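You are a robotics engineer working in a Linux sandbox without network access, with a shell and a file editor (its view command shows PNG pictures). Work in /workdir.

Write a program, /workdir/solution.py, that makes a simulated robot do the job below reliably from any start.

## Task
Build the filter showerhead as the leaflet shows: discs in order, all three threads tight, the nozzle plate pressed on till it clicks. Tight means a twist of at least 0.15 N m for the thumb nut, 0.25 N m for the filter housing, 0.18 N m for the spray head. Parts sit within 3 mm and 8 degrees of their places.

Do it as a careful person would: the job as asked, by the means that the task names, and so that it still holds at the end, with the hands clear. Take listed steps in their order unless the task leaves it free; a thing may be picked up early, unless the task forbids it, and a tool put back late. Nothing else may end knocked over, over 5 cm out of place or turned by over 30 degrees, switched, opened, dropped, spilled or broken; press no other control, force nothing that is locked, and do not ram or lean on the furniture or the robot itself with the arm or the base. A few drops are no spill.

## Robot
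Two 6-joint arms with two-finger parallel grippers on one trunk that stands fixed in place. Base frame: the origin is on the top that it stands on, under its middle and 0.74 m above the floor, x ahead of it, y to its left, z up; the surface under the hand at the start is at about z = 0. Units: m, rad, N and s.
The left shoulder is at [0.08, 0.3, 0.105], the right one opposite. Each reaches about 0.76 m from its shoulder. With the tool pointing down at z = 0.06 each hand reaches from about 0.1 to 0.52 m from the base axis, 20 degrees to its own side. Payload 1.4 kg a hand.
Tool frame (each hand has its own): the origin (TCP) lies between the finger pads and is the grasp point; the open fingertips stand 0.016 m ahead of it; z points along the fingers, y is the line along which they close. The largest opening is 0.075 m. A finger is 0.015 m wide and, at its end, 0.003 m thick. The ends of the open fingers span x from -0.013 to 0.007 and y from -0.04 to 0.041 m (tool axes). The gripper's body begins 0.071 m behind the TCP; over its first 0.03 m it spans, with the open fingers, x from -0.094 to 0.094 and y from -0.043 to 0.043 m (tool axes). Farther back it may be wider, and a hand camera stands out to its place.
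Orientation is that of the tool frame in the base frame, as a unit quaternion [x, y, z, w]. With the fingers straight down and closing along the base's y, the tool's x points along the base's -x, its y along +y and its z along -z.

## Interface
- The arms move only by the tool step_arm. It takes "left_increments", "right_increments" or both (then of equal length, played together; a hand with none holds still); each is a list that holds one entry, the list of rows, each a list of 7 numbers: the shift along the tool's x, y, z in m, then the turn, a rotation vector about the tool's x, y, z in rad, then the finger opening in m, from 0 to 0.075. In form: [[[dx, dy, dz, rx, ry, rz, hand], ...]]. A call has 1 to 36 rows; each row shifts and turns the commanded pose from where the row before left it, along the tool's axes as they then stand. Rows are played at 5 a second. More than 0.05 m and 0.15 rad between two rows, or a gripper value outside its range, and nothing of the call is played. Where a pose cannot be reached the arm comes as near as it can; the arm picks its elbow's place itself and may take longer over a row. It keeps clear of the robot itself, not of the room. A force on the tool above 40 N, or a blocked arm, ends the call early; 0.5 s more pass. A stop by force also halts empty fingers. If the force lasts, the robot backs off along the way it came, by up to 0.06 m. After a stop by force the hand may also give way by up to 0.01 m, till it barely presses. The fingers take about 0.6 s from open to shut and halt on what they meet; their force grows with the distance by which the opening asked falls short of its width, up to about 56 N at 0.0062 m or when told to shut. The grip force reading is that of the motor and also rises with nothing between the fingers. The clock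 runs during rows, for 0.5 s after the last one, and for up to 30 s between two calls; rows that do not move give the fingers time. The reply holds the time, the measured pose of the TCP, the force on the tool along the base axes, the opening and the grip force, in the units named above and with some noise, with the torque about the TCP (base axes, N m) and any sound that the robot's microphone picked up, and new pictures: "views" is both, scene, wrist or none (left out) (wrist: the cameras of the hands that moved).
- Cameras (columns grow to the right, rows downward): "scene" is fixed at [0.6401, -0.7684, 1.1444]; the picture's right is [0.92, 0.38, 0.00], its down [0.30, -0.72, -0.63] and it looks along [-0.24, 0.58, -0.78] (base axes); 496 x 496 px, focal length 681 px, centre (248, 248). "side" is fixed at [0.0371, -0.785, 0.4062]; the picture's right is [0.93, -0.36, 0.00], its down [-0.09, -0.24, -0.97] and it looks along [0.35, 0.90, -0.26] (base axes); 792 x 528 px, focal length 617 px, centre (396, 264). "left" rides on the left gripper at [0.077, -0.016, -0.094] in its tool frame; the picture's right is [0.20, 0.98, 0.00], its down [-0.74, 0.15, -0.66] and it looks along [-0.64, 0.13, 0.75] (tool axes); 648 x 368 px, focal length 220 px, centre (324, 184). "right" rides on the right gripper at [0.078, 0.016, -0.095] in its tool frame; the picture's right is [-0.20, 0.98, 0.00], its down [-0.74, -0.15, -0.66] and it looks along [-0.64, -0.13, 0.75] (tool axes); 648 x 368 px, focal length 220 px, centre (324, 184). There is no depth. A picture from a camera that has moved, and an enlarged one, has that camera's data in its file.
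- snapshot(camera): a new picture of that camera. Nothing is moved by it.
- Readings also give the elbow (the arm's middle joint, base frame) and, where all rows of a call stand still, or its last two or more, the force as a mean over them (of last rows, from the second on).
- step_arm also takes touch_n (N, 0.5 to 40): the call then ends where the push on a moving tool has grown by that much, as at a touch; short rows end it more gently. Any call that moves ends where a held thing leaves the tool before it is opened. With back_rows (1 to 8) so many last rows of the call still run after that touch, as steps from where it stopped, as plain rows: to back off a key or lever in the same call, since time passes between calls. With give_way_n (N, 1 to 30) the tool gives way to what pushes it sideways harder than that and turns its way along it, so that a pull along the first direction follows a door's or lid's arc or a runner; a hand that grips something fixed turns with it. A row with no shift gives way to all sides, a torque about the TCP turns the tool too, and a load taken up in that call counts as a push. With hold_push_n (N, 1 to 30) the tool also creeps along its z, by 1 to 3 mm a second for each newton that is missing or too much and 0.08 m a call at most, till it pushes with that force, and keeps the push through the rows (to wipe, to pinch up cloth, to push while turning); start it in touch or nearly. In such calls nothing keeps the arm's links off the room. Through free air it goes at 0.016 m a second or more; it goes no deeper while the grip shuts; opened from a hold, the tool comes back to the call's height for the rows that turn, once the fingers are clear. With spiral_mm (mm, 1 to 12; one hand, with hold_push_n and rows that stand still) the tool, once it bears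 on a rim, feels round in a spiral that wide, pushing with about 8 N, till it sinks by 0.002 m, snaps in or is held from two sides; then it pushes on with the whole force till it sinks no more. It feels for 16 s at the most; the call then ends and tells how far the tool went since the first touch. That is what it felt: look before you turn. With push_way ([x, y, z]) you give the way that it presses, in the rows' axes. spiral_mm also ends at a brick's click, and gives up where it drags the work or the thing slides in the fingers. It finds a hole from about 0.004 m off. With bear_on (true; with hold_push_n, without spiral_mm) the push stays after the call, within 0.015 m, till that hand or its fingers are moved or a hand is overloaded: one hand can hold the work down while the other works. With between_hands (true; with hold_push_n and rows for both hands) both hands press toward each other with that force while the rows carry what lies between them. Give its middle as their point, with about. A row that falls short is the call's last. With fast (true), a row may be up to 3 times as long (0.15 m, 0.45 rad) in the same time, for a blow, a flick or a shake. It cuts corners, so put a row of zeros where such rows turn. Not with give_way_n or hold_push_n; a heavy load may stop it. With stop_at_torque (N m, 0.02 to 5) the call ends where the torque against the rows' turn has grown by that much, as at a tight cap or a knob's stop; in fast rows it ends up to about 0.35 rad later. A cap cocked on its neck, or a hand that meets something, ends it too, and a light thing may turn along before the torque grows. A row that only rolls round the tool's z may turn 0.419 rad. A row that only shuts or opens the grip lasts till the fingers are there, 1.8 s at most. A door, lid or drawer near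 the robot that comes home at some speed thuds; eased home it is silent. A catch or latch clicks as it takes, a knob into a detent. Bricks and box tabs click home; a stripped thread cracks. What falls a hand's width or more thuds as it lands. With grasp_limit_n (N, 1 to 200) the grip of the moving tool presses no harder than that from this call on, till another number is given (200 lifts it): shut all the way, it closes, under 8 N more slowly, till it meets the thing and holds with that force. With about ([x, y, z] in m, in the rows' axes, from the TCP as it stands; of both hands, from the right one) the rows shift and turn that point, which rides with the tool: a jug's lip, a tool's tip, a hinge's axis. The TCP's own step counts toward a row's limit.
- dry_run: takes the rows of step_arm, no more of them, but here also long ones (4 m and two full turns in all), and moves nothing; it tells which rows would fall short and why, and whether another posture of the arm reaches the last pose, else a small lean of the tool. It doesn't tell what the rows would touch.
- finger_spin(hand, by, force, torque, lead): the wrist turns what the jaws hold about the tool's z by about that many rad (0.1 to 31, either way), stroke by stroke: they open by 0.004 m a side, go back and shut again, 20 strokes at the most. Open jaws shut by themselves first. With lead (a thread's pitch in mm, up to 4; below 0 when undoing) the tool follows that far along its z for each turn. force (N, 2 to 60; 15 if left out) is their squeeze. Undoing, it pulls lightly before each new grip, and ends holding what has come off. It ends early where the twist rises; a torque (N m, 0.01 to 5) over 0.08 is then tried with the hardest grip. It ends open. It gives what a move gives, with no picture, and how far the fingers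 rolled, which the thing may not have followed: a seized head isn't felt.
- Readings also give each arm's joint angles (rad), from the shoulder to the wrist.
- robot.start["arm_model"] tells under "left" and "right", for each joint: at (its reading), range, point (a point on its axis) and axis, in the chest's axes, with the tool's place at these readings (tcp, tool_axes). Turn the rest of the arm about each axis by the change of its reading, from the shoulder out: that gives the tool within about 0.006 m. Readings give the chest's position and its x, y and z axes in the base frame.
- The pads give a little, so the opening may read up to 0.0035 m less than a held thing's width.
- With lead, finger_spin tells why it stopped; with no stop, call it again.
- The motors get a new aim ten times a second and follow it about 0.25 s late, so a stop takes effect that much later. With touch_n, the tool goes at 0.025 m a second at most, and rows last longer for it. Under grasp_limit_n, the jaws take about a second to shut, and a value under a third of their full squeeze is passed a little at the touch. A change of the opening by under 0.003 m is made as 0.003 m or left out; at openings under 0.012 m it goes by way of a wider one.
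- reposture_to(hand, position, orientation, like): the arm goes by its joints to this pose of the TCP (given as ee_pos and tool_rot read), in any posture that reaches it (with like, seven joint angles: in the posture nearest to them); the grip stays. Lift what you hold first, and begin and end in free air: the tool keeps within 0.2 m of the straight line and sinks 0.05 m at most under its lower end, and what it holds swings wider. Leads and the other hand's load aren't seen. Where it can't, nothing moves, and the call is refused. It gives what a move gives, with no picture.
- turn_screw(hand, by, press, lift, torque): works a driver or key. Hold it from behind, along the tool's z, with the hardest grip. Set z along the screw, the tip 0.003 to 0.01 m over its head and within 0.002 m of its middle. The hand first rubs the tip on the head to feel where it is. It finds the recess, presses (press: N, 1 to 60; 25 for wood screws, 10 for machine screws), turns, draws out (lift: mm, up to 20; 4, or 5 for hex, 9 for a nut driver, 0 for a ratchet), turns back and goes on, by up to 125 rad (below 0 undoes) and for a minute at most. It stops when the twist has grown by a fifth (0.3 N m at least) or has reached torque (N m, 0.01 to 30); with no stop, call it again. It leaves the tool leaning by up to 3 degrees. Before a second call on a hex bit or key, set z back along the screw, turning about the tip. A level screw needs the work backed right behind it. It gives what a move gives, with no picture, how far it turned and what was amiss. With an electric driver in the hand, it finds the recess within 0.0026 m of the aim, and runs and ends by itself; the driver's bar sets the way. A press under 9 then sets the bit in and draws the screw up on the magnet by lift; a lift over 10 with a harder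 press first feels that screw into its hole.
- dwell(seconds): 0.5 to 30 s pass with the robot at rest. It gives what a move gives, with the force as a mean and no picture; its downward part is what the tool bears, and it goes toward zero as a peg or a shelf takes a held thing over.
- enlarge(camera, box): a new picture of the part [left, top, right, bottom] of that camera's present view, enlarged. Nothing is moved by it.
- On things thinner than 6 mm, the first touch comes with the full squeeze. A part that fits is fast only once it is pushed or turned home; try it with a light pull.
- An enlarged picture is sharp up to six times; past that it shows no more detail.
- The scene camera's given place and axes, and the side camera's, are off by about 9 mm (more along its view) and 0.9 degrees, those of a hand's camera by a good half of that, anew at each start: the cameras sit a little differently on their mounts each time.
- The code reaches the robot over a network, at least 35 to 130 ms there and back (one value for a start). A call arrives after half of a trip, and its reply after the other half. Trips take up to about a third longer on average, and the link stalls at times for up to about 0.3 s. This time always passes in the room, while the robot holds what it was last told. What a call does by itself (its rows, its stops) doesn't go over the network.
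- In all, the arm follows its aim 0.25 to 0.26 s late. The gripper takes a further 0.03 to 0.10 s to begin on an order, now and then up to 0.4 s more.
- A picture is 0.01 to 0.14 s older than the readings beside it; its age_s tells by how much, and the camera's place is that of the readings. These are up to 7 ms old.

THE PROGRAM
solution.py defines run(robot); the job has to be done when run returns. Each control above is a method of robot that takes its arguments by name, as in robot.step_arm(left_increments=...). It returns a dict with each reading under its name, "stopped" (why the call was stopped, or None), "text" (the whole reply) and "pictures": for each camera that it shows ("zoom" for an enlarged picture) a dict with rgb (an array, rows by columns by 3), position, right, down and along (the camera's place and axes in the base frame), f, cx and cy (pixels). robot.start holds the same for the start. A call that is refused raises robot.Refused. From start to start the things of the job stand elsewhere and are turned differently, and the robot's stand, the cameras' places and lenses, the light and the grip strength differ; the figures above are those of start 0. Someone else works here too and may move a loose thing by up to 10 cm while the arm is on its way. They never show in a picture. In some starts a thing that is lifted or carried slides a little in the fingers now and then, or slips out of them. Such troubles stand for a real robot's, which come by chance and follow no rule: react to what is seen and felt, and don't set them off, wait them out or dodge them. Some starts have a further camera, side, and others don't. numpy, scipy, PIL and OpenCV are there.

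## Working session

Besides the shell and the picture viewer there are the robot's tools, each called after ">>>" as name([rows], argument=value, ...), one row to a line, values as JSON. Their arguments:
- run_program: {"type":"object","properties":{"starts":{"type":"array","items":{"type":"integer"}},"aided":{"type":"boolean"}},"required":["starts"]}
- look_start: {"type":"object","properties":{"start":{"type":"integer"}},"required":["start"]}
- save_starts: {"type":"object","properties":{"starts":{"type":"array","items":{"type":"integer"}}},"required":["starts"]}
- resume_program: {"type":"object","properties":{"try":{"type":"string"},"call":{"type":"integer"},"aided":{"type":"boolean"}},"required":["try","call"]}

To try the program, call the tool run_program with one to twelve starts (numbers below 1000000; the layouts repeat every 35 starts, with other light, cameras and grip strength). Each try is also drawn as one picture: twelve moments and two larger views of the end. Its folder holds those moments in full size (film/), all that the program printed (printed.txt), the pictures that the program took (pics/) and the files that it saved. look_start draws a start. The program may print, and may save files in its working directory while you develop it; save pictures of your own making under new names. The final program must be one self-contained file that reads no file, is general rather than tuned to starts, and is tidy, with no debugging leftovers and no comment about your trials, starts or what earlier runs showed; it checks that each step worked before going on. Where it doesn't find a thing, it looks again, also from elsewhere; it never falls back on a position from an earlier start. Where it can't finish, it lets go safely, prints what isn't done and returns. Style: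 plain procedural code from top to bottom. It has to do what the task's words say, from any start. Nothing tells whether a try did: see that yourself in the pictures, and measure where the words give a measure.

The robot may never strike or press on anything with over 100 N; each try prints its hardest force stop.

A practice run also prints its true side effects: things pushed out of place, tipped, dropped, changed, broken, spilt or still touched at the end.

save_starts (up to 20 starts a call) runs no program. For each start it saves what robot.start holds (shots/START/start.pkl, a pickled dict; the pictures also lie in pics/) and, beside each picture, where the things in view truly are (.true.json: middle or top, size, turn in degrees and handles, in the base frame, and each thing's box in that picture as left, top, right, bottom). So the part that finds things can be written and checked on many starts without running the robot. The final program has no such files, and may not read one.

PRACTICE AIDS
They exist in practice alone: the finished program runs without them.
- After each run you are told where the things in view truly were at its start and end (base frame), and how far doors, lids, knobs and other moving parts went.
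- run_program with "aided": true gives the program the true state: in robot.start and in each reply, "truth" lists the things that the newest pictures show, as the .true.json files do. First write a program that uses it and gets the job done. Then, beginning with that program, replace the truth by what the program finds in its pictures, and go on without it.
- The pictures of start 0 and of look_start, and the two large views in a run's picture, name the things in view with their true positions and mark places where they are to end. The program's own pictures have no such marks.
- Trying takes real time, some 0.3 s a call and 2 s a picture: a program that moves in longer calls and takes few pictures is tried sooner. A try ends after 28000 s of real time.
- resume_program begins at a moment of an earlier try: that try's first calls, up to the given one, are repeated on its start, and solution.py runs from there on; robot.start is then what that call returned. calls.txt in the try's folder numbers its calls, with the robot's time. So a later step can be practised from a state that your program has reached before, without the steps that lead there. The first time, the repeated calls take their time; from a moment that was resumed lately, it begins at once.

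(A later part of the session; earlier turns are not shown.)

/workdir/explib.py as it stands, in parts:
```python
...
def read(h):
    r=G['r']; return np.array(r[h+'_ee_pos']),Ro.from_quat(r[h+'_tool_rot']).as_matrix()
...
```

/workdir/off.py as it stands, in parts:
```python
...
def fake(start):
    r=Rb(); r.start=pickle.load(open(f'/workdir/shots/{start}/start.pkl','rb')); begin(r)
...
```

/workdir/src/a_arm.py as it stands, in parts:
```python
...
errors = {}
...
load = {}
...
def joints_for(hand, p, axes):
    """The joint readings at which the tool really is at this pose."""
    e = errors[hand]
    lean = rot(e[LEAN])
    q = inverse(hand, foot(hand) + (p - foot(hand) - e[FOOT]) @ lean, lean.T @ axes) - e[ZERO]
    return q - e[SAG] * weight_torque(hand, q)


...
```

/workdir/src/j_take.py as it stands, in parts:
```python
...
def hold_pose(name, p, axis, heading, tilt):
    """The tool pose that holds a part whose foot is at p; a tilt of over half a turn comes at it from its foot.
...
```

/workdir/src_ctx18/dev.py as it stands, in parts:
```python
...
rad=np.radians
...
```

```bash
cd /workdir && for s in 1244 1248; do echo == $s; awk '/checkpoint second mesh/,/checkpoint thumb nut/' runs/107_start$s/log.txt | cut -c1-200; done
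```

```text
== 1244
== checkpoint second mesh call 461 t 722.2 cpu 122 MB 509 wall 60288
thumb nut left 0.01 shift (inf,)
  take [ 38. -30.] [419.  70.   0.] [0. 0. 1.]
  look 465 thumb nut 0.82 [-1.  -0.   0.2] [0. 0. 1.]
  look 467 thumb nut 0.84 [ 0.3 -0.4 -0.1] [0. 0. 1.]
  at [ 0.3 -0.1  0.6]
  grip n475 F [0.5 0.1 0.5] w 0.0265 g 26.5
  tower 482 left 0.52 [ -0.6  -1.4 175.1] [ 0.8 -0.6] [ 0.1  1.2 -0.1]
  tower 483 right 0.51 [ -0.3  -1.8 174.9] [ 0.  -0.4] [-0.6  0.9 -0.1]
  off [-0.3 -1.7 -1. ] [ 0.3 -0.2]
  sunk [  0.4  -0.3 167. ] n498 F [ 1.  -0.2  1.3] w 0.0265 g 27.0
  sunk [ -0.8  -0.7 163.8] n507 F [-0.5  2.2  2.8] w 0.0265 g 26.8
  screw left [ 42. -42.  13. -97.]
  stroke -97.0 0.03 164.0 160.3 0.025
  stroke -97.0 0.02 163.5 159.3 0.0269
  stroke -97.0 0.09 163.0 162.9 0.0254
  stroke -96.0 0.05 162.5 162.5 0.0269
  stroke -97.0 0.02 162.1 161.5 0.0257
  stroke -96.0 0.06 161.6 159.6 0.0265
  stroke -96.0 0.02 161.1 167.1 0.0257
  stroke -96.0 0.06 160.6 160.8 0.0261
  stroke -97.0 0.05 160.1 159.9 0.0269
  stroke -96.0 0.03 159.6 159.9 0.025
  stroke 12.0 0.0 159.1 172.3 0.0
  tower 601 right 0.56 [ -0.3   0.4 159.3] [2.4 1.3] [-0.2 -0.6 -0. ]
  screw right [ 38.  36. 101. -29.]
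  stroke -28.0 0.06 159.3 160.4 0.0269
  stroke -28.0 0.0 158.7 159.4 0.0265
  stroke -28.0 -0.03 158.2 158.7 0.0257
  stroke -29.0 0.06 157.6 157.9 0.025
  stroke -29.0 0.06 157.0 155.6 0.0257
  stroke -28.0 0.06 156.4 157.5 0.0257
  stroke -28.0 0.04 155.9 158.0 0.0261
  stroke -28.0 0.08 155.3 156.2 0.0269
STOP 670 stopped in row 3 (right hand): the torque grew by the amount asked; the commanded pose is now the measured one
  twists [0.06 0.09 0.06 0.1  0.1  0.1  0.09 0.1  0.14 0.07 0.14 0.12]
  stroke 81.0 0.12 155.0 154.8 0.0269
STOP 690 stopped in row 2 (right hand): the torque grew by the amount asked; the commanded pose is now the measured one
  twists [0.1  0.12 0.24 0.21 0.22 0.25 0.28 0.28 0.33]
  stroke 28.0 0.33 155.0 155.0 0.0269
  tower 708 right 0.57 [ -0.2  -0.  155.1] [1.7 1. ] [-0.8 -0.3 -0. ]
== checkpoint thumb nut call 709 t 1177.3 cpu 125 MB 509 wall 60698
== 1248
== checkpoint second mesh call 577 t 900.1 cpu 140 MB 513 wall 60440
thumb nut left 0.02 shift (inf,)
  take [ 38. -54.] [479.  42.   0.] [0. 0. 1.]
  look 581 thumb nut 0.76 [-2.7 -1.1 -1.3] [0. 0. 1.]
  look 585 thumb nut 0.78 [0.6 0.2 0.4] [0. 0. 1.]
  at [ 0.3 -0.1 -0.2]
  grip n595 F [-0.5  0.  -0.2] w 0.0252 g 30.1
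  tower 601 left 0.56 [  0.6  -0.1 173.4] [ 1.2 -0.7] [-0.3  0.7 -0.1]
  tower 602 right 0.52 [  0.7   0.3 173.4] [ 1.4 -0.6] [-1.3  1.6 -0.1]
  off [ 0.4  0.  -2.6] [ 1.3 -0.7]
  sunk [ -0.5  -0.1 164. ] n617 F [-0.5  0.1  1.9] w 0.0252 g 29.4
  screw left [  42.  -42.   13. -107.]
  stroke -103.0 0.08 164.0 167.7 0.0248
  stroke -104.0 0.04 163.5 162.2 0.0265
  stroke -104.0 0.05 163.0 158.1 0.0265
  stroke 12.0 -0.05 162.4 173.5 0.0
  tower 660 right 0.52 [  0.1   0.4 162.5] [2.6 0.6] [0.2 0.7 0.1]
  screw right [ 38.  36.  96. -29.]
  stroke -28.0 0.03 162.5 161.5 0.0248
  stroke -29.0 0.07 162.0 162.8 0.026
  stroke -28.0 0.03 161.4 158.3 0.0267
  stroke -29.0 0.03 160.9 160.2 0.0265
  stroke -28.0 -0.03 160.3 161.4 0.0248
  stroke -28.0 0.07 159.8 158.7 0.025
  stroke -28.0 0.07 159.2 159.8 0.025
  stroke -28.0 0.04 158.7 160.2 0.0262
  stroke -28.0 0.06 158.1 158.6 0.0269
  stroke -28.0 0.07 157.6 156.7 0.0265
  stroke -28.0 -0.02 157.0 157.3 0.0248
  stroke -28.0 0.03 156.5 154.6 0.0252
  stroke -29.0 0.04 155.9 156.4 0.026
  stroke -28.0 0.07 155.3 152.9 0.0267
STOP 779 stopped in row 9 (right hand): the torque grew by the amount asked; the commanded pose is now the measured one
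  twists [-0.02  0.1   0.09  0.1   0.05  0.13  0.1   0.15  0.07  0.09  0.02 -0.03]
  stroke 50.0 -0.03 155.0 155.8 0.0254
STOP 799 stopped in row 3 (right hand): the torque grew by the amount asked; the commanded pose is now the measured one
  twists [0.15 0.18 0.24 0.25 0.26 0.14 0.28 0.24 0.26 0.27 0.28 0.3  0.26 0.34]
  stroke 22.0 0.34 155.0 152.7 0.0252
  tower 822 right 0.66 [ -0.5   0.3 155.2] [1.5 0.5] [-0.2  0.4 -0. ]
== checkpoint thumb nut call 823 t 1349.5 cpu 144 MB 513 wall 60920
```

```bash
cd /workdir && ls runs/107_start1248 | head -40; sed -n '628,660p' runs/107_start1248/calls.txt | cut -c1-260
```

```text
calls.txt
ck_calcium_disc.pkl
ck_carbon_disc.pkl
ck_clay_disc.pkl
ck_copper_disc.pkl
ck_first_mesh.pkl
ck_flow_limiter.pkl
ck_housing.pkl
ck_nozzle_plate.pkl
ck_seal.pkl
ck_second_mesh.pkl
ck_spray_head.pkl
ck_survey.pkl
ck_thumb_nut.pkl
ck_washer.pkl
ck_zeolite_disc.pkl
film
film.png
log.txt
pics
printed.txt
solution.py
views
views_66.pkl
628 968.3 s step_arm
629 974.3 s step_arm
630 975.2 s step_arm
631 976.4 s step_arm
632 980.4 s step_arm
633 981.7 s step_arm
634 982.9 s step_arm
635 984.0 s step_arm
636 992.0 s step_arm
637 993.0 s step_arm
638 994.1 s step_arm
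639 998.1 s step_arm
640 999.5 s step_arm
641 1000.8 s step_arm
642 1002.3 s step_arm
643 1003.4 s step_arm
644 1004.6 s step_arm
645 1010.5 s step_arm
646 1011.5 s step_arm
647 1012.7 s step_arm
648 1016.6 s step_arm
649 1018.0 s step_arm
650 1019.4 s step_arm
651 1020.7 s step_arm
652 1022.1 s step_arm
653 1023.2 s step_arm
654 1024.2 s step_arm
655 1025.7 s step_arm
656 1028.0 s step_arm
657 1029.3 s step_arm
658 1034.5 s step_arm
659 1037.0 s step_arm
660 1037.0 s enlarge
```

```bash
cd /workdir && cat tr.py | head -50; ls runs/107_start1245/views | awk -F_ '$1>=1417' | tr '\n' ' '
```

```text
from off import *
fake(0)
ims=[]
kw=dict(a.split('=') for a in sys.argv[1:] if '=' in a); cols=int(kw.get('cols',4)); scale=float(kw.get('scale',0.6)); plain=kw.get('plain')
for spec in [a for a in sys.argv[1:] if '=' not in a]:
    run,st,sel=spec.split(':')
    for f in sorted(glob.glob(f'runs/{run}_start{st}/views/*.pkl')):
        b=os.path.basename(f)[:-4]; n=int(b[:4])
        if not any((x.isalpha() and b.endswith('_'+x)) or (not x.isalpha() and int(x.split('-')[0])<=n<=int(x.split('-')[-1])) for x in sel.split(',')): continue
        v=fix(pickle.load(open(f,'rb'))); errors.update(v.get('errors',{})); im=v['rgb'].copy()
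        if not plain:
            for o,c in zip(v.get('objs',[]),[(255,0,0),(0,255,0),(255,255,0)]):
                if o['shape'] is not None: draw(v,o['p']+contour(v,o)[0][::2],c,im)
        im=flip(im); cv2.putText(im,f'{st}:{b} '+v.get('text','')[:36],(4,20),0,0.6,(255,255,0),2); ims.append(im)
montage(ims,min(cols,len(ims)),'/workdir/m.png',scale); print(len(ims))
1420_look.pkl 1423_look.pkl 1450_00_again.pkl 1450_01_again.pkl 1455_00_again.pkl 1455_01_again.pkl 1460_00_again.pkl 1460_01_again.pkl 1465_00_again.pkl 1465_01_again.pkl 1504_00_again.pkl 1504_01_again.pkl 1507_look.pkl 1511_look.pkl 1536_00_again.pkl 1536_01_again.pkl 1539_look.pkl 1542_look.pkl 1554_00_again.pkl 1554_01_again.pkl 1559_00_again.pkl 1559_01_again.pkl 1564_00_again.pkl 1564_01_again.pkl 1569_00_again.pkl 1569_01_again.pkl 1608_00_again.pkl 1608_01_again.pkl 1613_00_again.pkl 1613_01_again.pkl 1618_00_again.pkl 1618_01_again.pkl 1657_00_again.pkl 1657_01_again.pkl 1662_00_again.pkl 1662_01_again.pkl 1667_00_again.pkl 1667_01_again.pkl 1706_00_again.pkl 1706_01_again.pkl 1711_00_again.pkl 1711_01_again.pkl 1716_00_again.pkl 1716_01_again.pkl 
```

```bash
cd /workdir && python tr.py 107:1245:1420,1423,1511,1536,1539,1542,1554,1569,1608 cols=3 scale=0.75
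```

```text
13
```

View /workdir/m.png

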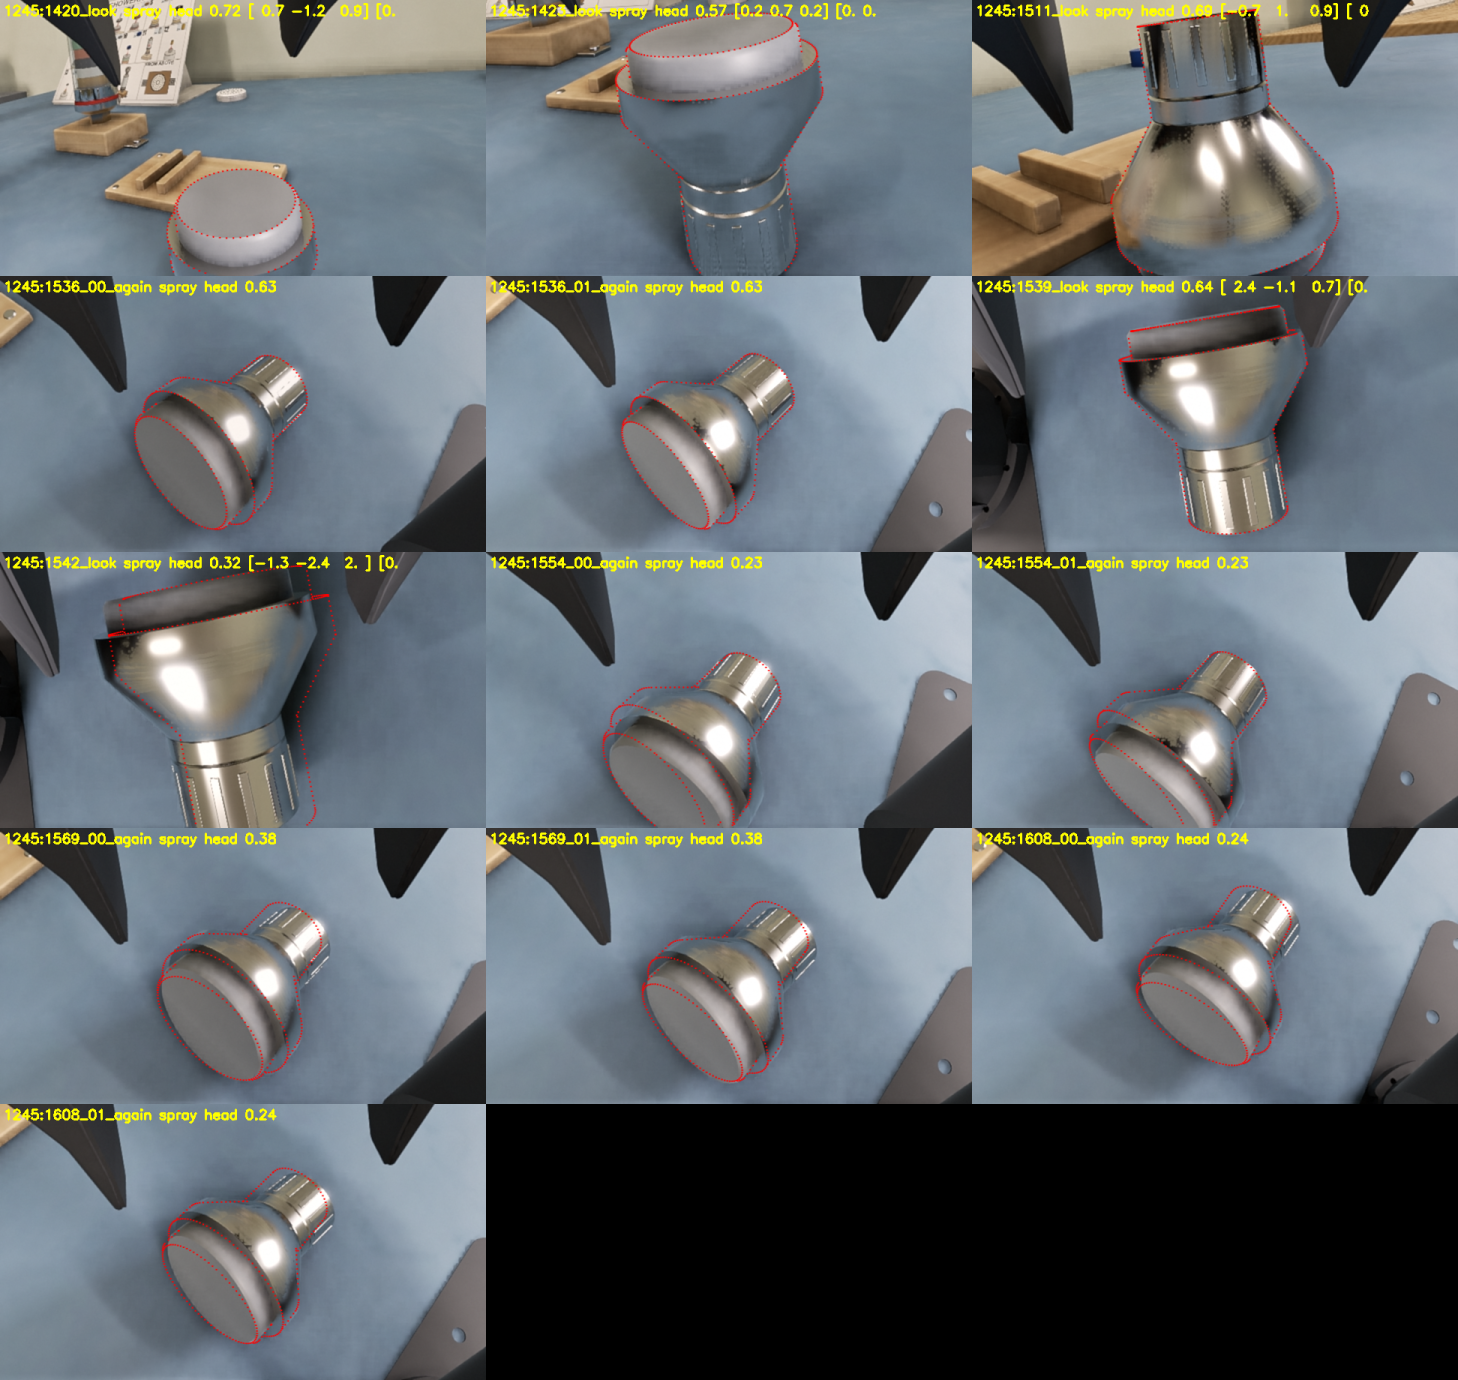

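```bash
cd /workdir && cat off.py t_lost.py | head -90; cat > st_at.py <<'EOF'
import glob,re,sys,numpy as np,collections
D=collections.defaultdict(list)
for f in sorted(glob.glob('runs/*/log.txt')):
    n=int(f.split('/')[1][:3])
    if n<int(sys.argv[1]): continue
    L=open(f).read().splitlines(); name=None
    for i,l in enumerate(L):
        m=re.match(r'  look \d+ ([a-z ]+) ',l)
        if m: name=m.group(1)
        if l.startswith('  take'): tk=l
        if l.startswith('  at '):
            v=[float(x) for x in l[6:-1].split()]
            slip=any('left the tool' in x for x in L[i:i+4])
            D[name].append(v+[slip])
            if v[2]>3: print(f[5:19],name,v,slip,tk,L[i+1][-22:])
for k,v in D.items():
    v=np.array(v); print(k,len(v),np.percentile(v[:,2],[0,50,90,100]),'slips',v[:,3].sum())
EOF
python st_at.py 80
```

```text
import pickle,sys,numpy as np,glob
exec(''.join(open(f).read() for f in sorted(glob.glob('/workdir/src/[a-z]_*.py'))+['/workdir/src/dev.py']))
from tools import montage
class Rb: pass
def fake(start):
    r=Rb(); r.start=pickle.load(open(f'/workdir/shots/{start}/start.pkl','rb')); begin(r)
def fix(v):
    o=v.get('other',REST); v['other']=o if isinstance(o,tuple) else (o,WIDE); return v
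def views(run,tag="*"): return [fix(dict(pickle.load(open(f,"rb")),name=f.split("/")[-1][:-4])) for f in sorted(glob.glob(f"/workdir/runs/{run}{chr(42) if len(run)==3 else str()}/views/*_{tag}.pkl"))]
def flip(im): return np.ascontiguousarray(im[::-1,::-1])
def draw(v,X,col=(255,0,0),im=None,k=1):
    if im is None: im=cv2.resize(v['rgb'],None,fx=k,fy=k,interpolation=cv2.INTER_CUBIC)
    for u in (project(v,X)+0.5)*k-0.5:
        if abs(u).max()<5000: cv2.circle(im,tuple(np.round(u*16).astype(int)),8,col,-1,cv2.LINE_AA,4)
    return im
def gridpic(v,o,ax,r,z0,z1,s=0.0001,every=0.005):
    ax=np.array(ax,float); u=unit(np.cross(ax,v['p']-o))
    a,z=np.meshgrid(np.arange(-r,r,s),np.arange(z1,z0,-s)); m=project(v,o+a[...,None]*u+z[...,None]*ax).astype(np.float32)
    im=cv2.remap(v['rgb'],m,None,2)
    for k in range(int(np.ceil(z0/every)),int(z1/every)+1):
        i=min(im.shape[0]-1,int(round((z1-k*every)/s))); im[i,::5]=(255,0,0); cv2.putText(im,str(round(k*every*1000)),(0,i),0,0.4,(255,255,0))
    for k in range(-int(r/every),int(r/every)+1): im[::5,min(im.shape[1]-1,int(round((r+k*every)/s)))]=(255,0,0)
    return im
def bundle(V,shapefn,d0,p0,ax0=UP,sp=(0.01,0.01,1e-5),sa=1e-5,sd=0.002,reaches=(12,8,5,3,2,1.5,1.5),group=None,sv=(0.001,0.003)):
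    """dims d (mm), pose, per-view perturbation"""
    d0=np.array(d0,float); n=len(d0); group=group or list(range(len(V))); G=max(group)+1
    sig=np.r_[np.ones(n)*sd*1000,sp,[sa]*3,np.tile([sv[0]]*3+[sv[1]]*3,G)]; x=np.zeros(len(sig))
    def un(x):
        y=x*sig; W=[dict(v,p=v['p']+y[n+6+6*g:n+9+6*g],R=rot(y[n+9+6*g:n+12+6*g])@v['R']) for v,g in zip(V,group)]
        return d0+y[:n],np.array(p0)+y[n:n+3],rot(y[n+3:n+6]),W
    def sh(d): return np.array(shapefn(*d),float)*[0.001,0.001,1]
    for v in V: soft(v)
    for w in reaches:
        d,p,A,W=un(x); S=sh(d); M=[]
        for v in W:
            ax=A@ax0; P,nr=contour(v,S,p,ax); E,wt=edges(v,project(v,p+P),nr,w)
            z=P@ax; rad_=P-z[:,None]*ax; r=norm(rad_); rz=np.c_[r,z]
            a,b=S[:-1,:2],S[1:,:2]; t=np.clip(((rz[:,None]-a)*(b-a)).sum(-1)/(((b-a)**2).sum(-1)+1e-14),0,1); k=norm(a+t[...,None]*(b-a)-rz[:,None]).argmin(1)
            M.append((unit(rad_)@A,k,t[np.arange(len(k)),k],nr,E,wt))
        def f(x):
            d,p,A,W=un(x); S=sh(d); out=[]
            for v,(u,k,t,nr,E,wt) in zip(W,M):
                rz=S[k,:2]+t[:,None]*(S[k+1,:2]-S[k,:2]); X=p+(u*rz[:,:1]+rz[:,1:]*ax0)@A.T
                out.append(((project(v,X)-E)*nr).sum(1)*wt)
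            return np.r_[np.concatenate(out),0.3*np.repeat(x,10)]
        r=least_squares(f,x,loss='cauchy',f_scale=max(0.6,w/4),max_nfev=15); x=r.x
    d,p,A,W=un(x); print('dims',np.round(d,2),'p',np.round(p*1000,1),'ax',np.round(A@ax0,3),'res',np.median(abs(r.fun)).round(2))
    return d,p,A@ax0,W,[flip(draw(v,p+contour(v,sh(d),p,A@ax0)[0])) for v in W]
def top(v,c,z,r=0.07,s=0.0004):
    x,y=np.meshgrid(np.arange(-r,r,s),np.arange(r,-r,-s)); m=project(v,np.stack([x+c[0],y+c[1],0*x+z],-1)).astype(np.float32); im=cv2.remap(v['rgb'],m,None,2)
    k=int(0.01/s+.5); im[::k,::3]=255; im[::3,::k]=255
    return im
STARTS=[0,3,6,8,12,13,16,20,24,29,30,33]
WORLD=pickle.load(open('/workdir/W.pkl','rb'))
def survey_views(s,tag='wide'):
    fake(s); V=views(f'020_start{s}',tag)
    for v in V: v.setdefault('other',REST); placed(v)
    if tag=='wide':
        for h in SIDE: find_cast([v for v in V if v['hand']==h])
    return V

def rough_views(s):
    V=survey_views(s); e,off=pickle.load(open('/workdir/rough.pkl','rb'))[s]; errors.update(e)
    for h in SIDE: find_tips([v for v in V if v['hand']==h])
    for v in V: placed(v)
    return V,[dict(t,centre=np.array(t['centre'])+[*off,0]) for t in WORLD[s%35]]

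def fine_views(s):
    V,T=rough_views(s); e,th=pickle.load(open(f'/workdir/fine{s}.pkl','rb')); errors.update(e)
    for v in V: placed(v)
    G=np.array([t['p'][:2] for t in th[:-1]]); TT=np.array([t['centre'][:2] for t in T]); d=G[:,None]-TT; off=np.median(d[np.arange(len(G)),norm(d).argmin(1)],0)
    return V,[dict(t,centre=t['centre']+[*off,0]) for t in T],th
def ck(path):
    s,*rest=pickle.load(open('/workdir/runs/'+path,'rb')); state.update(s)
    for a,b in zip((errors,aim,opening,load,things,held),rest): a.update(b)
def traces(run,lo=0,hi=99999,tag='*',cols=4,scale=0.6,pick=None):
    ims=[]
    for v in views(run,tag):
        n=int(v['name'][:4])
        if not lo<=n<=hi or (pick and n not in pick): continue
        errors.update(v.get('errors',{})); im=v['rgb'].copy()
        for o,c in zip(v.get('objs',[]),[(255,0,0),(0,255,0),(255,255,0)]): draw(v,o['p']+contour(v,o['shape'],o['p'],o['axis'])[0][::2],c,im)
        im=flip(im); cv2.putText(im,v['name']+' '+v.get('text','')[:40],(4,20),0,0.6,(255,255,0),2); ims.append(im)
    montage(ims,min(cols,len(ims)),'/workdir/m.png',scale); print(len(ims))
import json
def picviews(d,count=28,skip=0):
    """the first hand pictures of a run, as views"""
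    fake(0); things.clear(); V=[]
    files=[f for f in sorted(glob.glob(f'/workdir/runs/{d}/pics/*.json'),key=lambda f:int(os.path.basename(f).split('_')[0])) if not os.path.basename(f).startswith('000')][skip:skip+count+1]
    for f,nx in zip(files[:count],files[1:]+files[-1:]):
080_start31/lo copper disc [0.1, 0.7, 7.0] False   take [ 30. -24.] [214. 169.   0.] [0. 0. 1.] 6 1. ] w 0.0427 g 14.7
080_start31/lo carbon disc [-0.9, -0.6, 10.4] False   take [ 34. -36.] [209. 347.   0.] [0. 0. 1.] 1 0.7] w 0.0435 g 10.6
081_start1029/ calcium disc [-0.5, 0.4, 5.9] False   take [34. -6.] [240. 200.   0.] [0. 0. 1.] 1 1.4] w 0.0444 g 14.7
081_start1029/ second mesh [-0.8, 0.8, 12.5] False   take [ 34. -36.] [200. 140.   0.] [0. 0. 1.] 1 0.  0. ] w 0.0 g 3.4
081_start1035/ spray head [0.4, -0.1, 8.1] False   take [50. 36.] [ 227. -330.    0.] [0. 0. 1.]   0.5] w 0.0559 g 59.2
081_start1038/ second mesh [-0.8, -0.2, 15.1] False   take [34. 24.] [ 200. -160.    0.] [0. 0. 1.] 0.2 -1. ] w 0.0 g 12.1
082_start1024/ calcium disc [-0.9, 1.2, 7.7] False   take [ 34. -54.] [195.  95.   0.] [0. 0. 1.]  -0.9] w 0.0452 g 13.0
084_start1050/ calcium disc [0.3, -0.7, 4.5] False   take [34. 60.] [ 200. -120.    0.] [0. 0. 1.] 1 1.5] w 0.0439 g 13.2
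084_start1056/ flow limiter [-0.8, 1.9, 7.5] False   take [  46. -126.] [   2. -179.    0.] [0. 0. 1.] 5  0.1] w 0.012 g 14.1
090_start1093/ flow limiter [1.4, -0.2, 25.9] False   take [ 46. 168.] [61. -8.  0.] [0. 0. 1.] -0.6 -0.2] w 0.0 g 1.9
090_start1093/ flow limiter [1.4, -0.1, 24.7] False   take [ 46. 168.] [63. -9.  1.] [0. 0. 1.] 0.4 -0.2] w 0.0 g 10.9
090_start1093/ flow limiter [1.1, 0.8, 30.7] False   take [ 0. 24.] [63. -9.  1.] [0. 0. 1.] 0.1 -0.4] w 0.0 g 11.0
090_start1093/ flow limiter [0.4, -0.9, 28.4] False   take [-20. -30.] [64. -8.  2.] [0. 0. 1.]  0.4 0.7] w 0.0 g 10.5
090_start1093/ flow limiter [1.7, 1.0, 15.0] False   take [ 46. 168.] [63. -9.  1.] [0. 0. 1.] 0.2  0.4] w 0.0 g 30.8
090_start1093/ flow limiter [1.0, -0.6, 29.4] False   take [-20. -36.] [62. -9.  1.] [0. 0. 1.]  0.3 -0.3] w 0.0 g 8.8
090_start1093/ flow limiter [0.2, 1.6, 21.2] False   take [  50. -132.] [63. -9.  1.] [0. 0. 1.] 0.5  0.6] w 0.0 g 10.1
090_start1093/ flow limiter [1.5, -1.6, 28.6] False   take [ 0. 24.] [ 63. -10.   2.] [0. 0. 1.] -0.6 -0.1] w 0.0 g 5.9
090_start1093/ flow limiter [-0.0, -1.1, 25.6] False   take [ 46. 168.] [62. -9.  1.] [0. 0. 1.] 9 0.  0.5] w 0.0 g 8.6
090_start1093/ flow limiter [1.2, 0.9, 24.7] False   take [ 50. 114.] [63. -9.  1.] [0. 0. 1.]  0.7 0.2] w 0.0 g 10.0
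090_start1093/ flow limiter [0.4, -1.5, 26.3] False   take [ 46. 168.] [63. -9.  1.] [0. 0. 1.] 1.1 -0.1] w 0.0 g 10.4
090_start1093/ flow limiter [-0.2, 0.1, 29.4] False   take [-20. -36.] [63. -9.  1.] [0. 0. 1.]  0.2 0.9] w 0.0 g 10.5
090_start1093/ flow limiter [-0.7, -1.6, 21.0] False   take [  50. -132.] [63. -9.  1.] [0. 0. 1.]  0.2 0.8] w 0.0 g 11.8
090_start1093/ flow limiter [0.5, 0.3, 30.8] False   take [ 0. 24.] [63. -9.  1.] [0. 0. 1.] 0.3 -0.1] w 0.0 g 30.4
093_start1093/ flow limiter [-0.2, 0.9, 13.8] False   take [-20.   6.] [61. -8.  0.] [0. 0. 1.] 0.5 -0.9] w 0.0 g 14.2
094_start1128/ flow limiter [0.6, 0.4, 27.7] False   take [-20. -30.] [61. -9.  0.] [0. 0. 1.] 1 0.5 0.4] w 0.0 g 8.4
097_start1155/ calcium disc [-0.2, -0.0, 3.2] False   take [34. 60.] [ 200. -120.    0.] [0. 0. 1.]   0.5] w 0.0444 g 14.2
097_start1155/ second mesh [-0.0, 0.6, 8.6] False   take [34. 42.] [ 200. -120.    0.] [0. 0. 1.]   0.2] w 0.0417 g 10.7
097_start1157/ clay disc [0.2, 0.1, 3.5] False   take [34. 54.] [ 200. -100.    0.] [0. 0. 1.]   1.9] w 0.0425 g 15.6
097_start1157/ zeolite disc [-0.9, -0.7, 5.9] False   take [34. 54.] [ 200. -100.    0.] [0. 0. 1.] 4 1.6] w 0.0418 g 15.6
106_start1199/ calcium disc [0.4, 1.3, 6.8] False   take [ 34. -54.] [195.  95.   0.] [0. 0. 1.]   0.1] w 0.0451 g 14.1
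107_start1245/ spray head [-0.8, 0.6, 7.2] True   take [50. 36.] [ 226. -330.    0.] [0. 0. 1.]   0.1] w 0.0559 g 59.2
seal 62 [-1.8  0.2  1.2  1.7] slips 1.0
first mesh 71 [-1.3  0.1  0.5  0.6] slips 0.0
copper disc 85 [-0.8   0.1   0.46  7.  ] slips 4.0
calcium disc 74 [-0.8  0.1  0.5  7.7] slips 3.0
carbon disc 67 [-0.9  0.2  0.6 10.4] slips 0.0
clay disc 65 [-0.8  0.2  0.5  3.5] slips 4.0
zeolite disc 72 [-1.2  0.1  0.5  5.9] slips 2.0
second mesh 73 [-0.8  0.2  0.5 15.1] slips 0.0
thumb nut 67 [-2.6  0.1  0.5  2.1] slips 3.0
housing 108 [-1.1   0.15  0.5   0.6 ] slips 7.0
flow limiter 77 [-1.8   0.2  26.06 30.8 ] slips 1.0
washer 94 [-0.9   0.25  0.5   0.7 ] slips 8.0
spray head 62 [-1.5  0.1  0.5  8.1] slips 4.0
nozzle plate 66 [-1.4  -0.    0.55  0.6 ] slips 2.0
```

```bash
cd /workdir && cat > st_stroke.py <<'EOF'
import glob,re,sys,numpy as np,collections
for f in sorted(glob.glob('runs/*/log.txt')):
    n=int(f.split('/')[1][:3])
    if n<int(sys.argv[1]): continue
    L=open(f).read().splitlines(); cur=None; out=[]
    for l in L:
        if l.startswith('  screw'): cur=[l,[]]; out.append(cur)
        if l.startswith('  stroke') and cur:
            v=[float(x) for x in l.split()[1:]]; cur[1].append(v)
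    for l,v in out:
        v=np.array(v)
        if len(v) and 150<v[0,2]<170:
            e=v[:,3]-v[:,2]; print(f[5:19],l,len(v),'err',e.min().round(1),e.max().round(1),'sd',e.std().round(1),'w',v[:,4].min())
EOF
python st_stroke.py 89
```

```text
089_start1088/   screw left [ 34. -24.  46. -99.] 16 err -2.8 0.7 sd 0.9 w 0.0252
089_start1093/   screw left [  34.  -30.   45. -105.] 15 err -4.5 0.5 sd 1.7 w 0.0248
089_start1097/   screw left [  38.  -36.   29. -101.] 17 err -4.4 1.3 sd 1.4 w 0.025
089_start1102/   screw right [ 38.  36.  96. -29.] 18 err -2.5 2.2 sd 1.1 w 0.0247
089_start1103/   screw left [  38.  -42.   23. -107.] 17 err -2.6 1.5 sd 1.1 w 0.0247
089_start1117/   screw left [  38.  -36.   39. -106.] 17 err -2.9 1.3 sd 1.0 w 0.0248
094_start1121/   screw left [  38.  -54.   -4. -124.] 19 err -4.7 0.5 sd 1.1 w 0.0247
094_start1128/   screw left [  38.  -30.   25. -105.] 17 err -1.2 1.7 sd 0.7 w 0.0249
094_start1130/   screw left [  38.  -48.   27. -123.] 15 err -3.3 -0.8 sd 0.8 w 0.025
094_start1144/   screw left [ 38. -24.  31. -94.] 18 err -2.5 0.2 sd 0.6 w 0.0249
094_start1149/   screw left [  38.  -42.   23. -112.] 18 err -2.3 1.1 sd 0.8 w 0.0248
094_start1150/   screw left [  38.  -36.   34. -106.] 18 err -2.2 1.2 sd 0.8 w 0.0248
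097_start1155/   screw right [ 38.  36. 106. -19.] 18 err -3.5 0.7 sd 1.0 w 0.0246
097_start1157/   screw right [ 38.  36. 101. -19.] 3 err 6.8 11.2 sd 1.9 w 0.0
097_start1157/   screw right [ 38.  36. 101. -29.] 15 err -3.0 0.6 sd 1.0 w 0.0248
097_start1159/   screw left [ 42. -42.   8. -97.] 23 err -2.7 3.7 sd 1.9 w 0.0248
097_start1160/   screw left [  38.  -42.   13. -107.] 19 err -3.2 1.0 sd 1.0 w 0.0247
097_start1161/   screw left [  38.  -36.   34. -111.] 16 err -2.4 0.9 sd 0.9 w 0.0247
097_start1162/   screw left [  38.  -42.   13. -107.] 19 err -4.0 1.4 sd 1.4 w 0.0247
106_start1199/   screw left [  38.  -36.   29. -101.] 17 err -5.3 0.9 sd 1.7 w 0.0248
106_start1201/   screw left [  38.  -36.   14. -101.] 20 err -3.7 1.9 sd 1.2 w 0.0248
106_start1203/   screw left [  38.  -42.    8. -102.] 21 err -3.9 2.1 sd 1.7 w 0.0248
106_start1204/   screw left [  38.  -42.   23. -112.] 17 err -4.6 0.7 sd 1.5 w 0.0248
106_start1205/   screw left [  38.  -36.   14. -101.] 20 err -3.2 1.1 sd 1.0 w 0.025
106_start1206/   screw left [  38.  -36.   24. -101.] 20 err -4.4 1.0 sd 1.6 w 0.0249
107_start1244/   screw left [ 42. -42.  13. -97.] 11 err -4.2 13.2 sd 4.7 w 0.0
107_start1244/   screw right [ 38.  36. 101. -29.] 10 err -1.4 2.1 sd 0.9 w 0.025
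107_start1245/   screw right [ 38.  36. 101. -19.] 19 err -4.2 2.9 sd 1.4 w 0.0246
107_start1246/   screw left [  38.  -42.   13. -107.] 19 err -3.5 0.1 sd 0.7 w 0.0249
107_start1247/   screw left [  38.  -42.   18. -107.] 18 err -3.8 1.6 sd 1.3 w 0.0248
107_start1248/   screw left [  42.  -42.   13. -107.] 4 err -4.9 11.1 sd 6.0 w 0.0
107_start1248/   screw right [ 38.  36.  96. -29.] 16 err -3.1 1.5 sd 1.4 w 0.0248
107_start1250/   screw left [ 34. -24.  46. -94.] 16 err -3.6 0.8 sd 1.1 w 0.0248
```

```bash
cd /workdir && cat > t_stall.py <<'EOF'
from off import *
import re
fake(0)
R=[]
for f in sorted(glob.glob('runs/*/log.txt')):
    n=int(f.split('/')[1][:3])
    if n<80: continue
    L=open(f).read().splitlines(); name=None
    for i,l in enumerate(L):
        m=re.match(r'  look (\d+) ([a-z ]+) ',l)
        if m: call,name=int(m.group(1)),m.group(2)
        if l.startswith('  take'): tk=[float(x) for x in re.findall(r'\[([^\]]*)\]',l)[0].split()]
        if l.startswith('  at '):
            at=np.array([float(x) for x in l[6:-1].split()])
            try: v=pickle.load(open(os.path.dirname(f)+f'/views/{call:04d}_look.pkl','rb'))
            except Exception: continue
            errors.update(v['errors']); t=v['objs'][0]; h=v['hand']
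            p,axes=hold_pose(name,t['p'],t['axis'],rad(tk[1]),rad(tk[0]))
            q=joints_for(h,p+at/1000,axes)
            R.append((f[5:18],name,h,at[2],q,v['q']))
pickle.dump(R,open('stall.pkl','wb'))
R.sort(key=lambda r:-r[4][2])
for r in R[:60]: print(r[0],r[1][:8],r[2][0],r[3],r[4].round(2))
print()
for r in R[60:]:
    if r[3]>3: print(r[0],r[1][:8],r[2][0],r[3],r[4].round(2))
EOF
python t_stall.py
```

```text
097_start1160 washer r -0.1 [ 0.22 -0.74  2.88  0.21 -0.16 -0.27]
084_start1050 seal r 1.4 [ 0.48 -0.58  2.78  0.01  0.16  0.19]
107_start1247 washer r 0.1 [ 0.61 -0.54  2.77  0.33  0.6   0.78]
106_start1201 first me l -0.2 [-0.61 -0.49  2.76  0.14 -0.08 -0.09]
080_start32/l copper d l 0.4 [-0.32 -0.59  2.75  0.41 -0.37 -0.51]
080_start32/l copper d l 0.5 [-0.35 -0.58  2.74  0.42 -0.39 -0.53]
080_start32/l copper d l -0.3 [-0.34 -0.56  2.74  0.4  -0.38 -0.52]
106_start1199 washer l 0.0 [-0.92 -0.43  2.73  0.12  0.24  0.3 ]
097_start1162 first me l 0.2 [-1.01 -0.45  2.73  0.27 -0.38 -0.51]
080_start34/l washer r -0.3 [ 0.48 -0.59  2.73  0.3   0.33  0.32]
084_start1055 flow lim r -0.8 [-0.28 -0.5   2.73  0.22  0.01  0.02]
107_start1246 washer r -0.2 [ 0.5  -0.62  2.73  0.31  0.35  0.36]
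080_start30/l seal l -0.9 [-1.27 -0.43  2.73  0.07 -0.33 -0.29]
094_start1150 seal l -0.7 [-1.26 -0.43  2.72  0.07 -0.33 -0.29]
097_start1160 flow lim r -0.3 [-0.28 -0.5   2.72  0.23  0.01  0.02]
080_start27/l second m l 0.5 [ 0.12 -0.55  2.72  0.37 -0.12 -0.12]
081_start1031 spray he r -1.5 [ 0.65 -0.59  2.72  0.22  0.41  0.39]
089_start1103 flow lim r -0.5 [ 0.04 -0.53  2.72  0.32  0.43  0.4 ]
084_start1052 seal r 0.3 [ 0.4  -0.38  2.71 -0.02  0.04  0.08]
107_start1247 copper d l -0.4 [-0.61 -0.42  2.71  0.19 -0.05 -0.08]
097_start1157 seal r -0.1 [ 0.4  -0.38  2.71 -0.02  0.04  0.08]
106_start1199 thumb nu l -1.0 [ 0.52 -0.46  2.71  0.22 -0.01  0.06]
083_start1018 seal l -1.1 [-0.84 -0.4   2.71 -0.09 -0.09 -0.12]
083_start1017 seal r 1.7 [ 0.4  -0.38  2.71 -0.01  0.04  0.08]
107_start1246 second m l 0.2 [-0.71 -0.41  2.71  0.19 -0.17 -0.26]
082_start1024 thumb nu l -0.3 [ 0.52 -0.46  2.71  0.22 -0.02  0.06]
080_start31/l clay dis l 0.2 [-0.43 -0.59  2.71  0.75 -0.53 -0.95]
089_start1103 clay dis l -0.5 [-0.7  -0.34  2.7   0.02  0.08  0.04]
107_start1250 washer l 0.7 [-0.97 -0.33  2.7  -0.13  0.33  0.45]
105_start1155 spray he r 0.4 [ 0.5  -0.58  2.7   0.05 -0.21 -0.15]
104_start1155 spray he r -0.1 [ 0.68 -0.57  2.7   0.05  0.16  0.17]
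082_start1018 seal l 0.5 [-0.78 -0.38  2.7  -0.09  0.03 -0.01]
081_start1029 calcium  l 5.9 [-0.63 -0.59  2.7   0.52 -0.25 -0.51]
083_start1019 copper d l 0.2 [-1.31 -0.46  2.7   0.38 -0.36 -0.5 ]
080_start30/l thumb nu l 0.5 [-1.35 -0.58  2.7   0.72 -0.62 -1.03]
106_start1204 clay dis l 0.4 [ 0.12 -0.61  2.7   0.86 -0.55 -1.24]
089_start1088 seal l -0.0 [-0.79 -0.38  2.7  -0.09  0.03 -0.01]
084_start1051 flow lim r 0.0 [ 0.34 -0.47  2.7   0.13  0.03 -0.01]
081_start1029 clay dis l 0.4 [ 0.12 -0.6   2.7   0.86 -0.55 -1.24]
083_start1019 nozzle p r -0.5 [ 0.4  -0.43  2.7   0.45 -0.59 -0.81]
097_start1155 calcium  r 3.2 [ 0.92 -0.58  2.7   0.33 -0.12 -0.11]
094_start1121 flow lim r -0.1 [ 0.34 -0.47  2.7   0.13  0.03 -0.01]
084_start1079 clay dis l 0.5 [-0.5  -0.6   2.69  0.87 -0.54 -1.16]
081_start1040 washer l 0.4 [-0.98 -0.33  2.69 -0.12  0.29  0.37]
094_start1149 clay dis l 0.4 [-0.49 -0.6   2.69  0.87 -0.54 -1.15]
084_start1050 washer r 0.2 [ 0.08 -0.51  2.69  0.13  0.02  0.06]
084_start1050 calcium  r 4.5 [ 0.91 -0.59  2.69  0.34 -0.12 -0.11]
083_start1048 second m l 0.6 [-1.17 -0.64  2.69  0.89 -0.49 -1.12]
083_start1039 zeolite  l 0.5 [ 0.16 -0.5   2.69  0.38 -0.16 -0.2 ]
107_start1244 spray he r 0.1 [ 1.38 -0.56  2.69  0.25  0.47  0.38]
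107_start1250 seal l 0.2 [-0.81 -0.38  2.69 -0.07 -0.03 -0.06]
097_start1159 nozzle p r 0.6 [ 0.4  -0.43  2.69  0.46 -0.6  -0.82]
097_start1155 washer r 0.3 [ 0.08 -0.51  2.69  0.13  0.03  0.06]
084_start1056 nozzle p l -0.7 [-0.55 -0.42  2.69  0.3   0.49  0.67]
097_start1161 nozzle p l -0.1 [-0.55 -0.42  2.69  0.3   0.49  0.66]
081_start1040 seal l 0.0 [-0.76 -0.36  2.69 -0.08  0.09  0.04]
082_start1026 second m l 0.1 [-0.09 -0.47  2.68  0.34 -0.01  0.  ]
081_start1038 calcium  l -0.3 [-0.42 -0.62  2.68  0.86 -0.6  -1.34]
094_start1144 zeolite  l -0.3 [ 0.28 -0.49  2.68  0.41  0.26  0.44]
107_start1248 calcium  l -0.1 [-0.42 -0.61  2.68  0.86 -0.6  -1.34]

081_start1029 second m l 12.5 [-0.94 -0.6   2.68  0.5  -0.14 -0.33]
097_start1155 second m r 8.6 [ 1.02 -0.6   2.68  0.38  0.12  0.25]
081_start1038 second m r 15.1 [ 0.86 -0.58  2.67  0.56  0.25  0.38]
080_start31/l copper d l 7.0 [-0.8  -0.55  2.66  0.57 -0.21 -0.31]
080_start31/l carbon d l 10.4 [ 0.67 -0.61  2.66  0.96  0.54  1.27]
097_start1157 clay dis r 3.5 [ 0.95 -0.41  2.63  0.33 -0.03  0.03]
097_start1157 zeolite  r 5.9 [ 0.95 -0.42  2.63  0.35 -0.03  0.03]
106_start1199 calcium  l 6.8 [-1.02 -0.43  2.63  0.33 -0.03 -0.02]
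082_start1024 calcium  l 7.7 [-1.03 -0.44  2.63  0.34 -0.03 -0.03]
090_start1093 flow lim r 24.7 [ 1.34 -0.41  2.62  0.09 -0.49 -0.43]
107_start1245 spray he r 7.2 [-0.79 -0.64  2.61  0.98 -0.84 -1.28]
081_start1035 spray he r 8.1 [-0.79 -0.64  2.61  0.98 -0.84 -1.28]
090_start1093 flow lim l 21.2 [-1.25 -0.18  2.43  0.26  0.79  0.76]
090_start1093 flow lim l 21.0 [-1.25 -0.17  2.42  0.26  0.79  0.76]
090_start1093 flow lim r 29.4 [ 1.2  -0.08  2.26  0.79 -0.35  1.86]
090_start1093 flow lim r 29.4 [ 1.21 -0.08  2.26  0.79 -0.35  1.87]
090_start1093 flow lim r 28.4 [ 1.19 -0.03  2.21  0.83 -0.35  1.75]
094_start1128 flow lim r 27.7 [ 1.2  -0.02  2.21  0.82 -0.36  1.75]
090_start1093 flow lim r 15.0 [ 1.22  0.16  2.05  1.   -0.81 -1.76]
090_start1093 flow lim r 25.6 [ 1.23  0.13  2.04  1.04 -0.81 -1.75]
090_start1093 flow lim r 26.3 [ 1.23  0.13  2.04  1.04 -0.81 -1.75]
090_start1093 flow lim r 24.7 [ 1.22  0.14  2.03  1.04 -0.81 -1.75]
090_start1093 flow lim r 25.9 [ 1.22  0.14  2.03  1.04 -0.81 -1.75]
090_start1093 flow lim l 30.7 [-1.4   0.1   1.96  1.    0.06 -1.89]
090_start1093 flow lim l 30.8 [-1.4   0.1   1.96  1.    0.06 -1.89]
090_start1093 flow lim l 28.6 [-1.4   0.11  1.96  0.99  0.06 -1.89]
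093_start1093 flow lim l 13.8 [-1.22  0.25  1.95  0.94  0.4  -1.38]
084_start1056 flow lim l 7.5 [-1.57  0.41  1.81  0.17  0.43  0.46]
```

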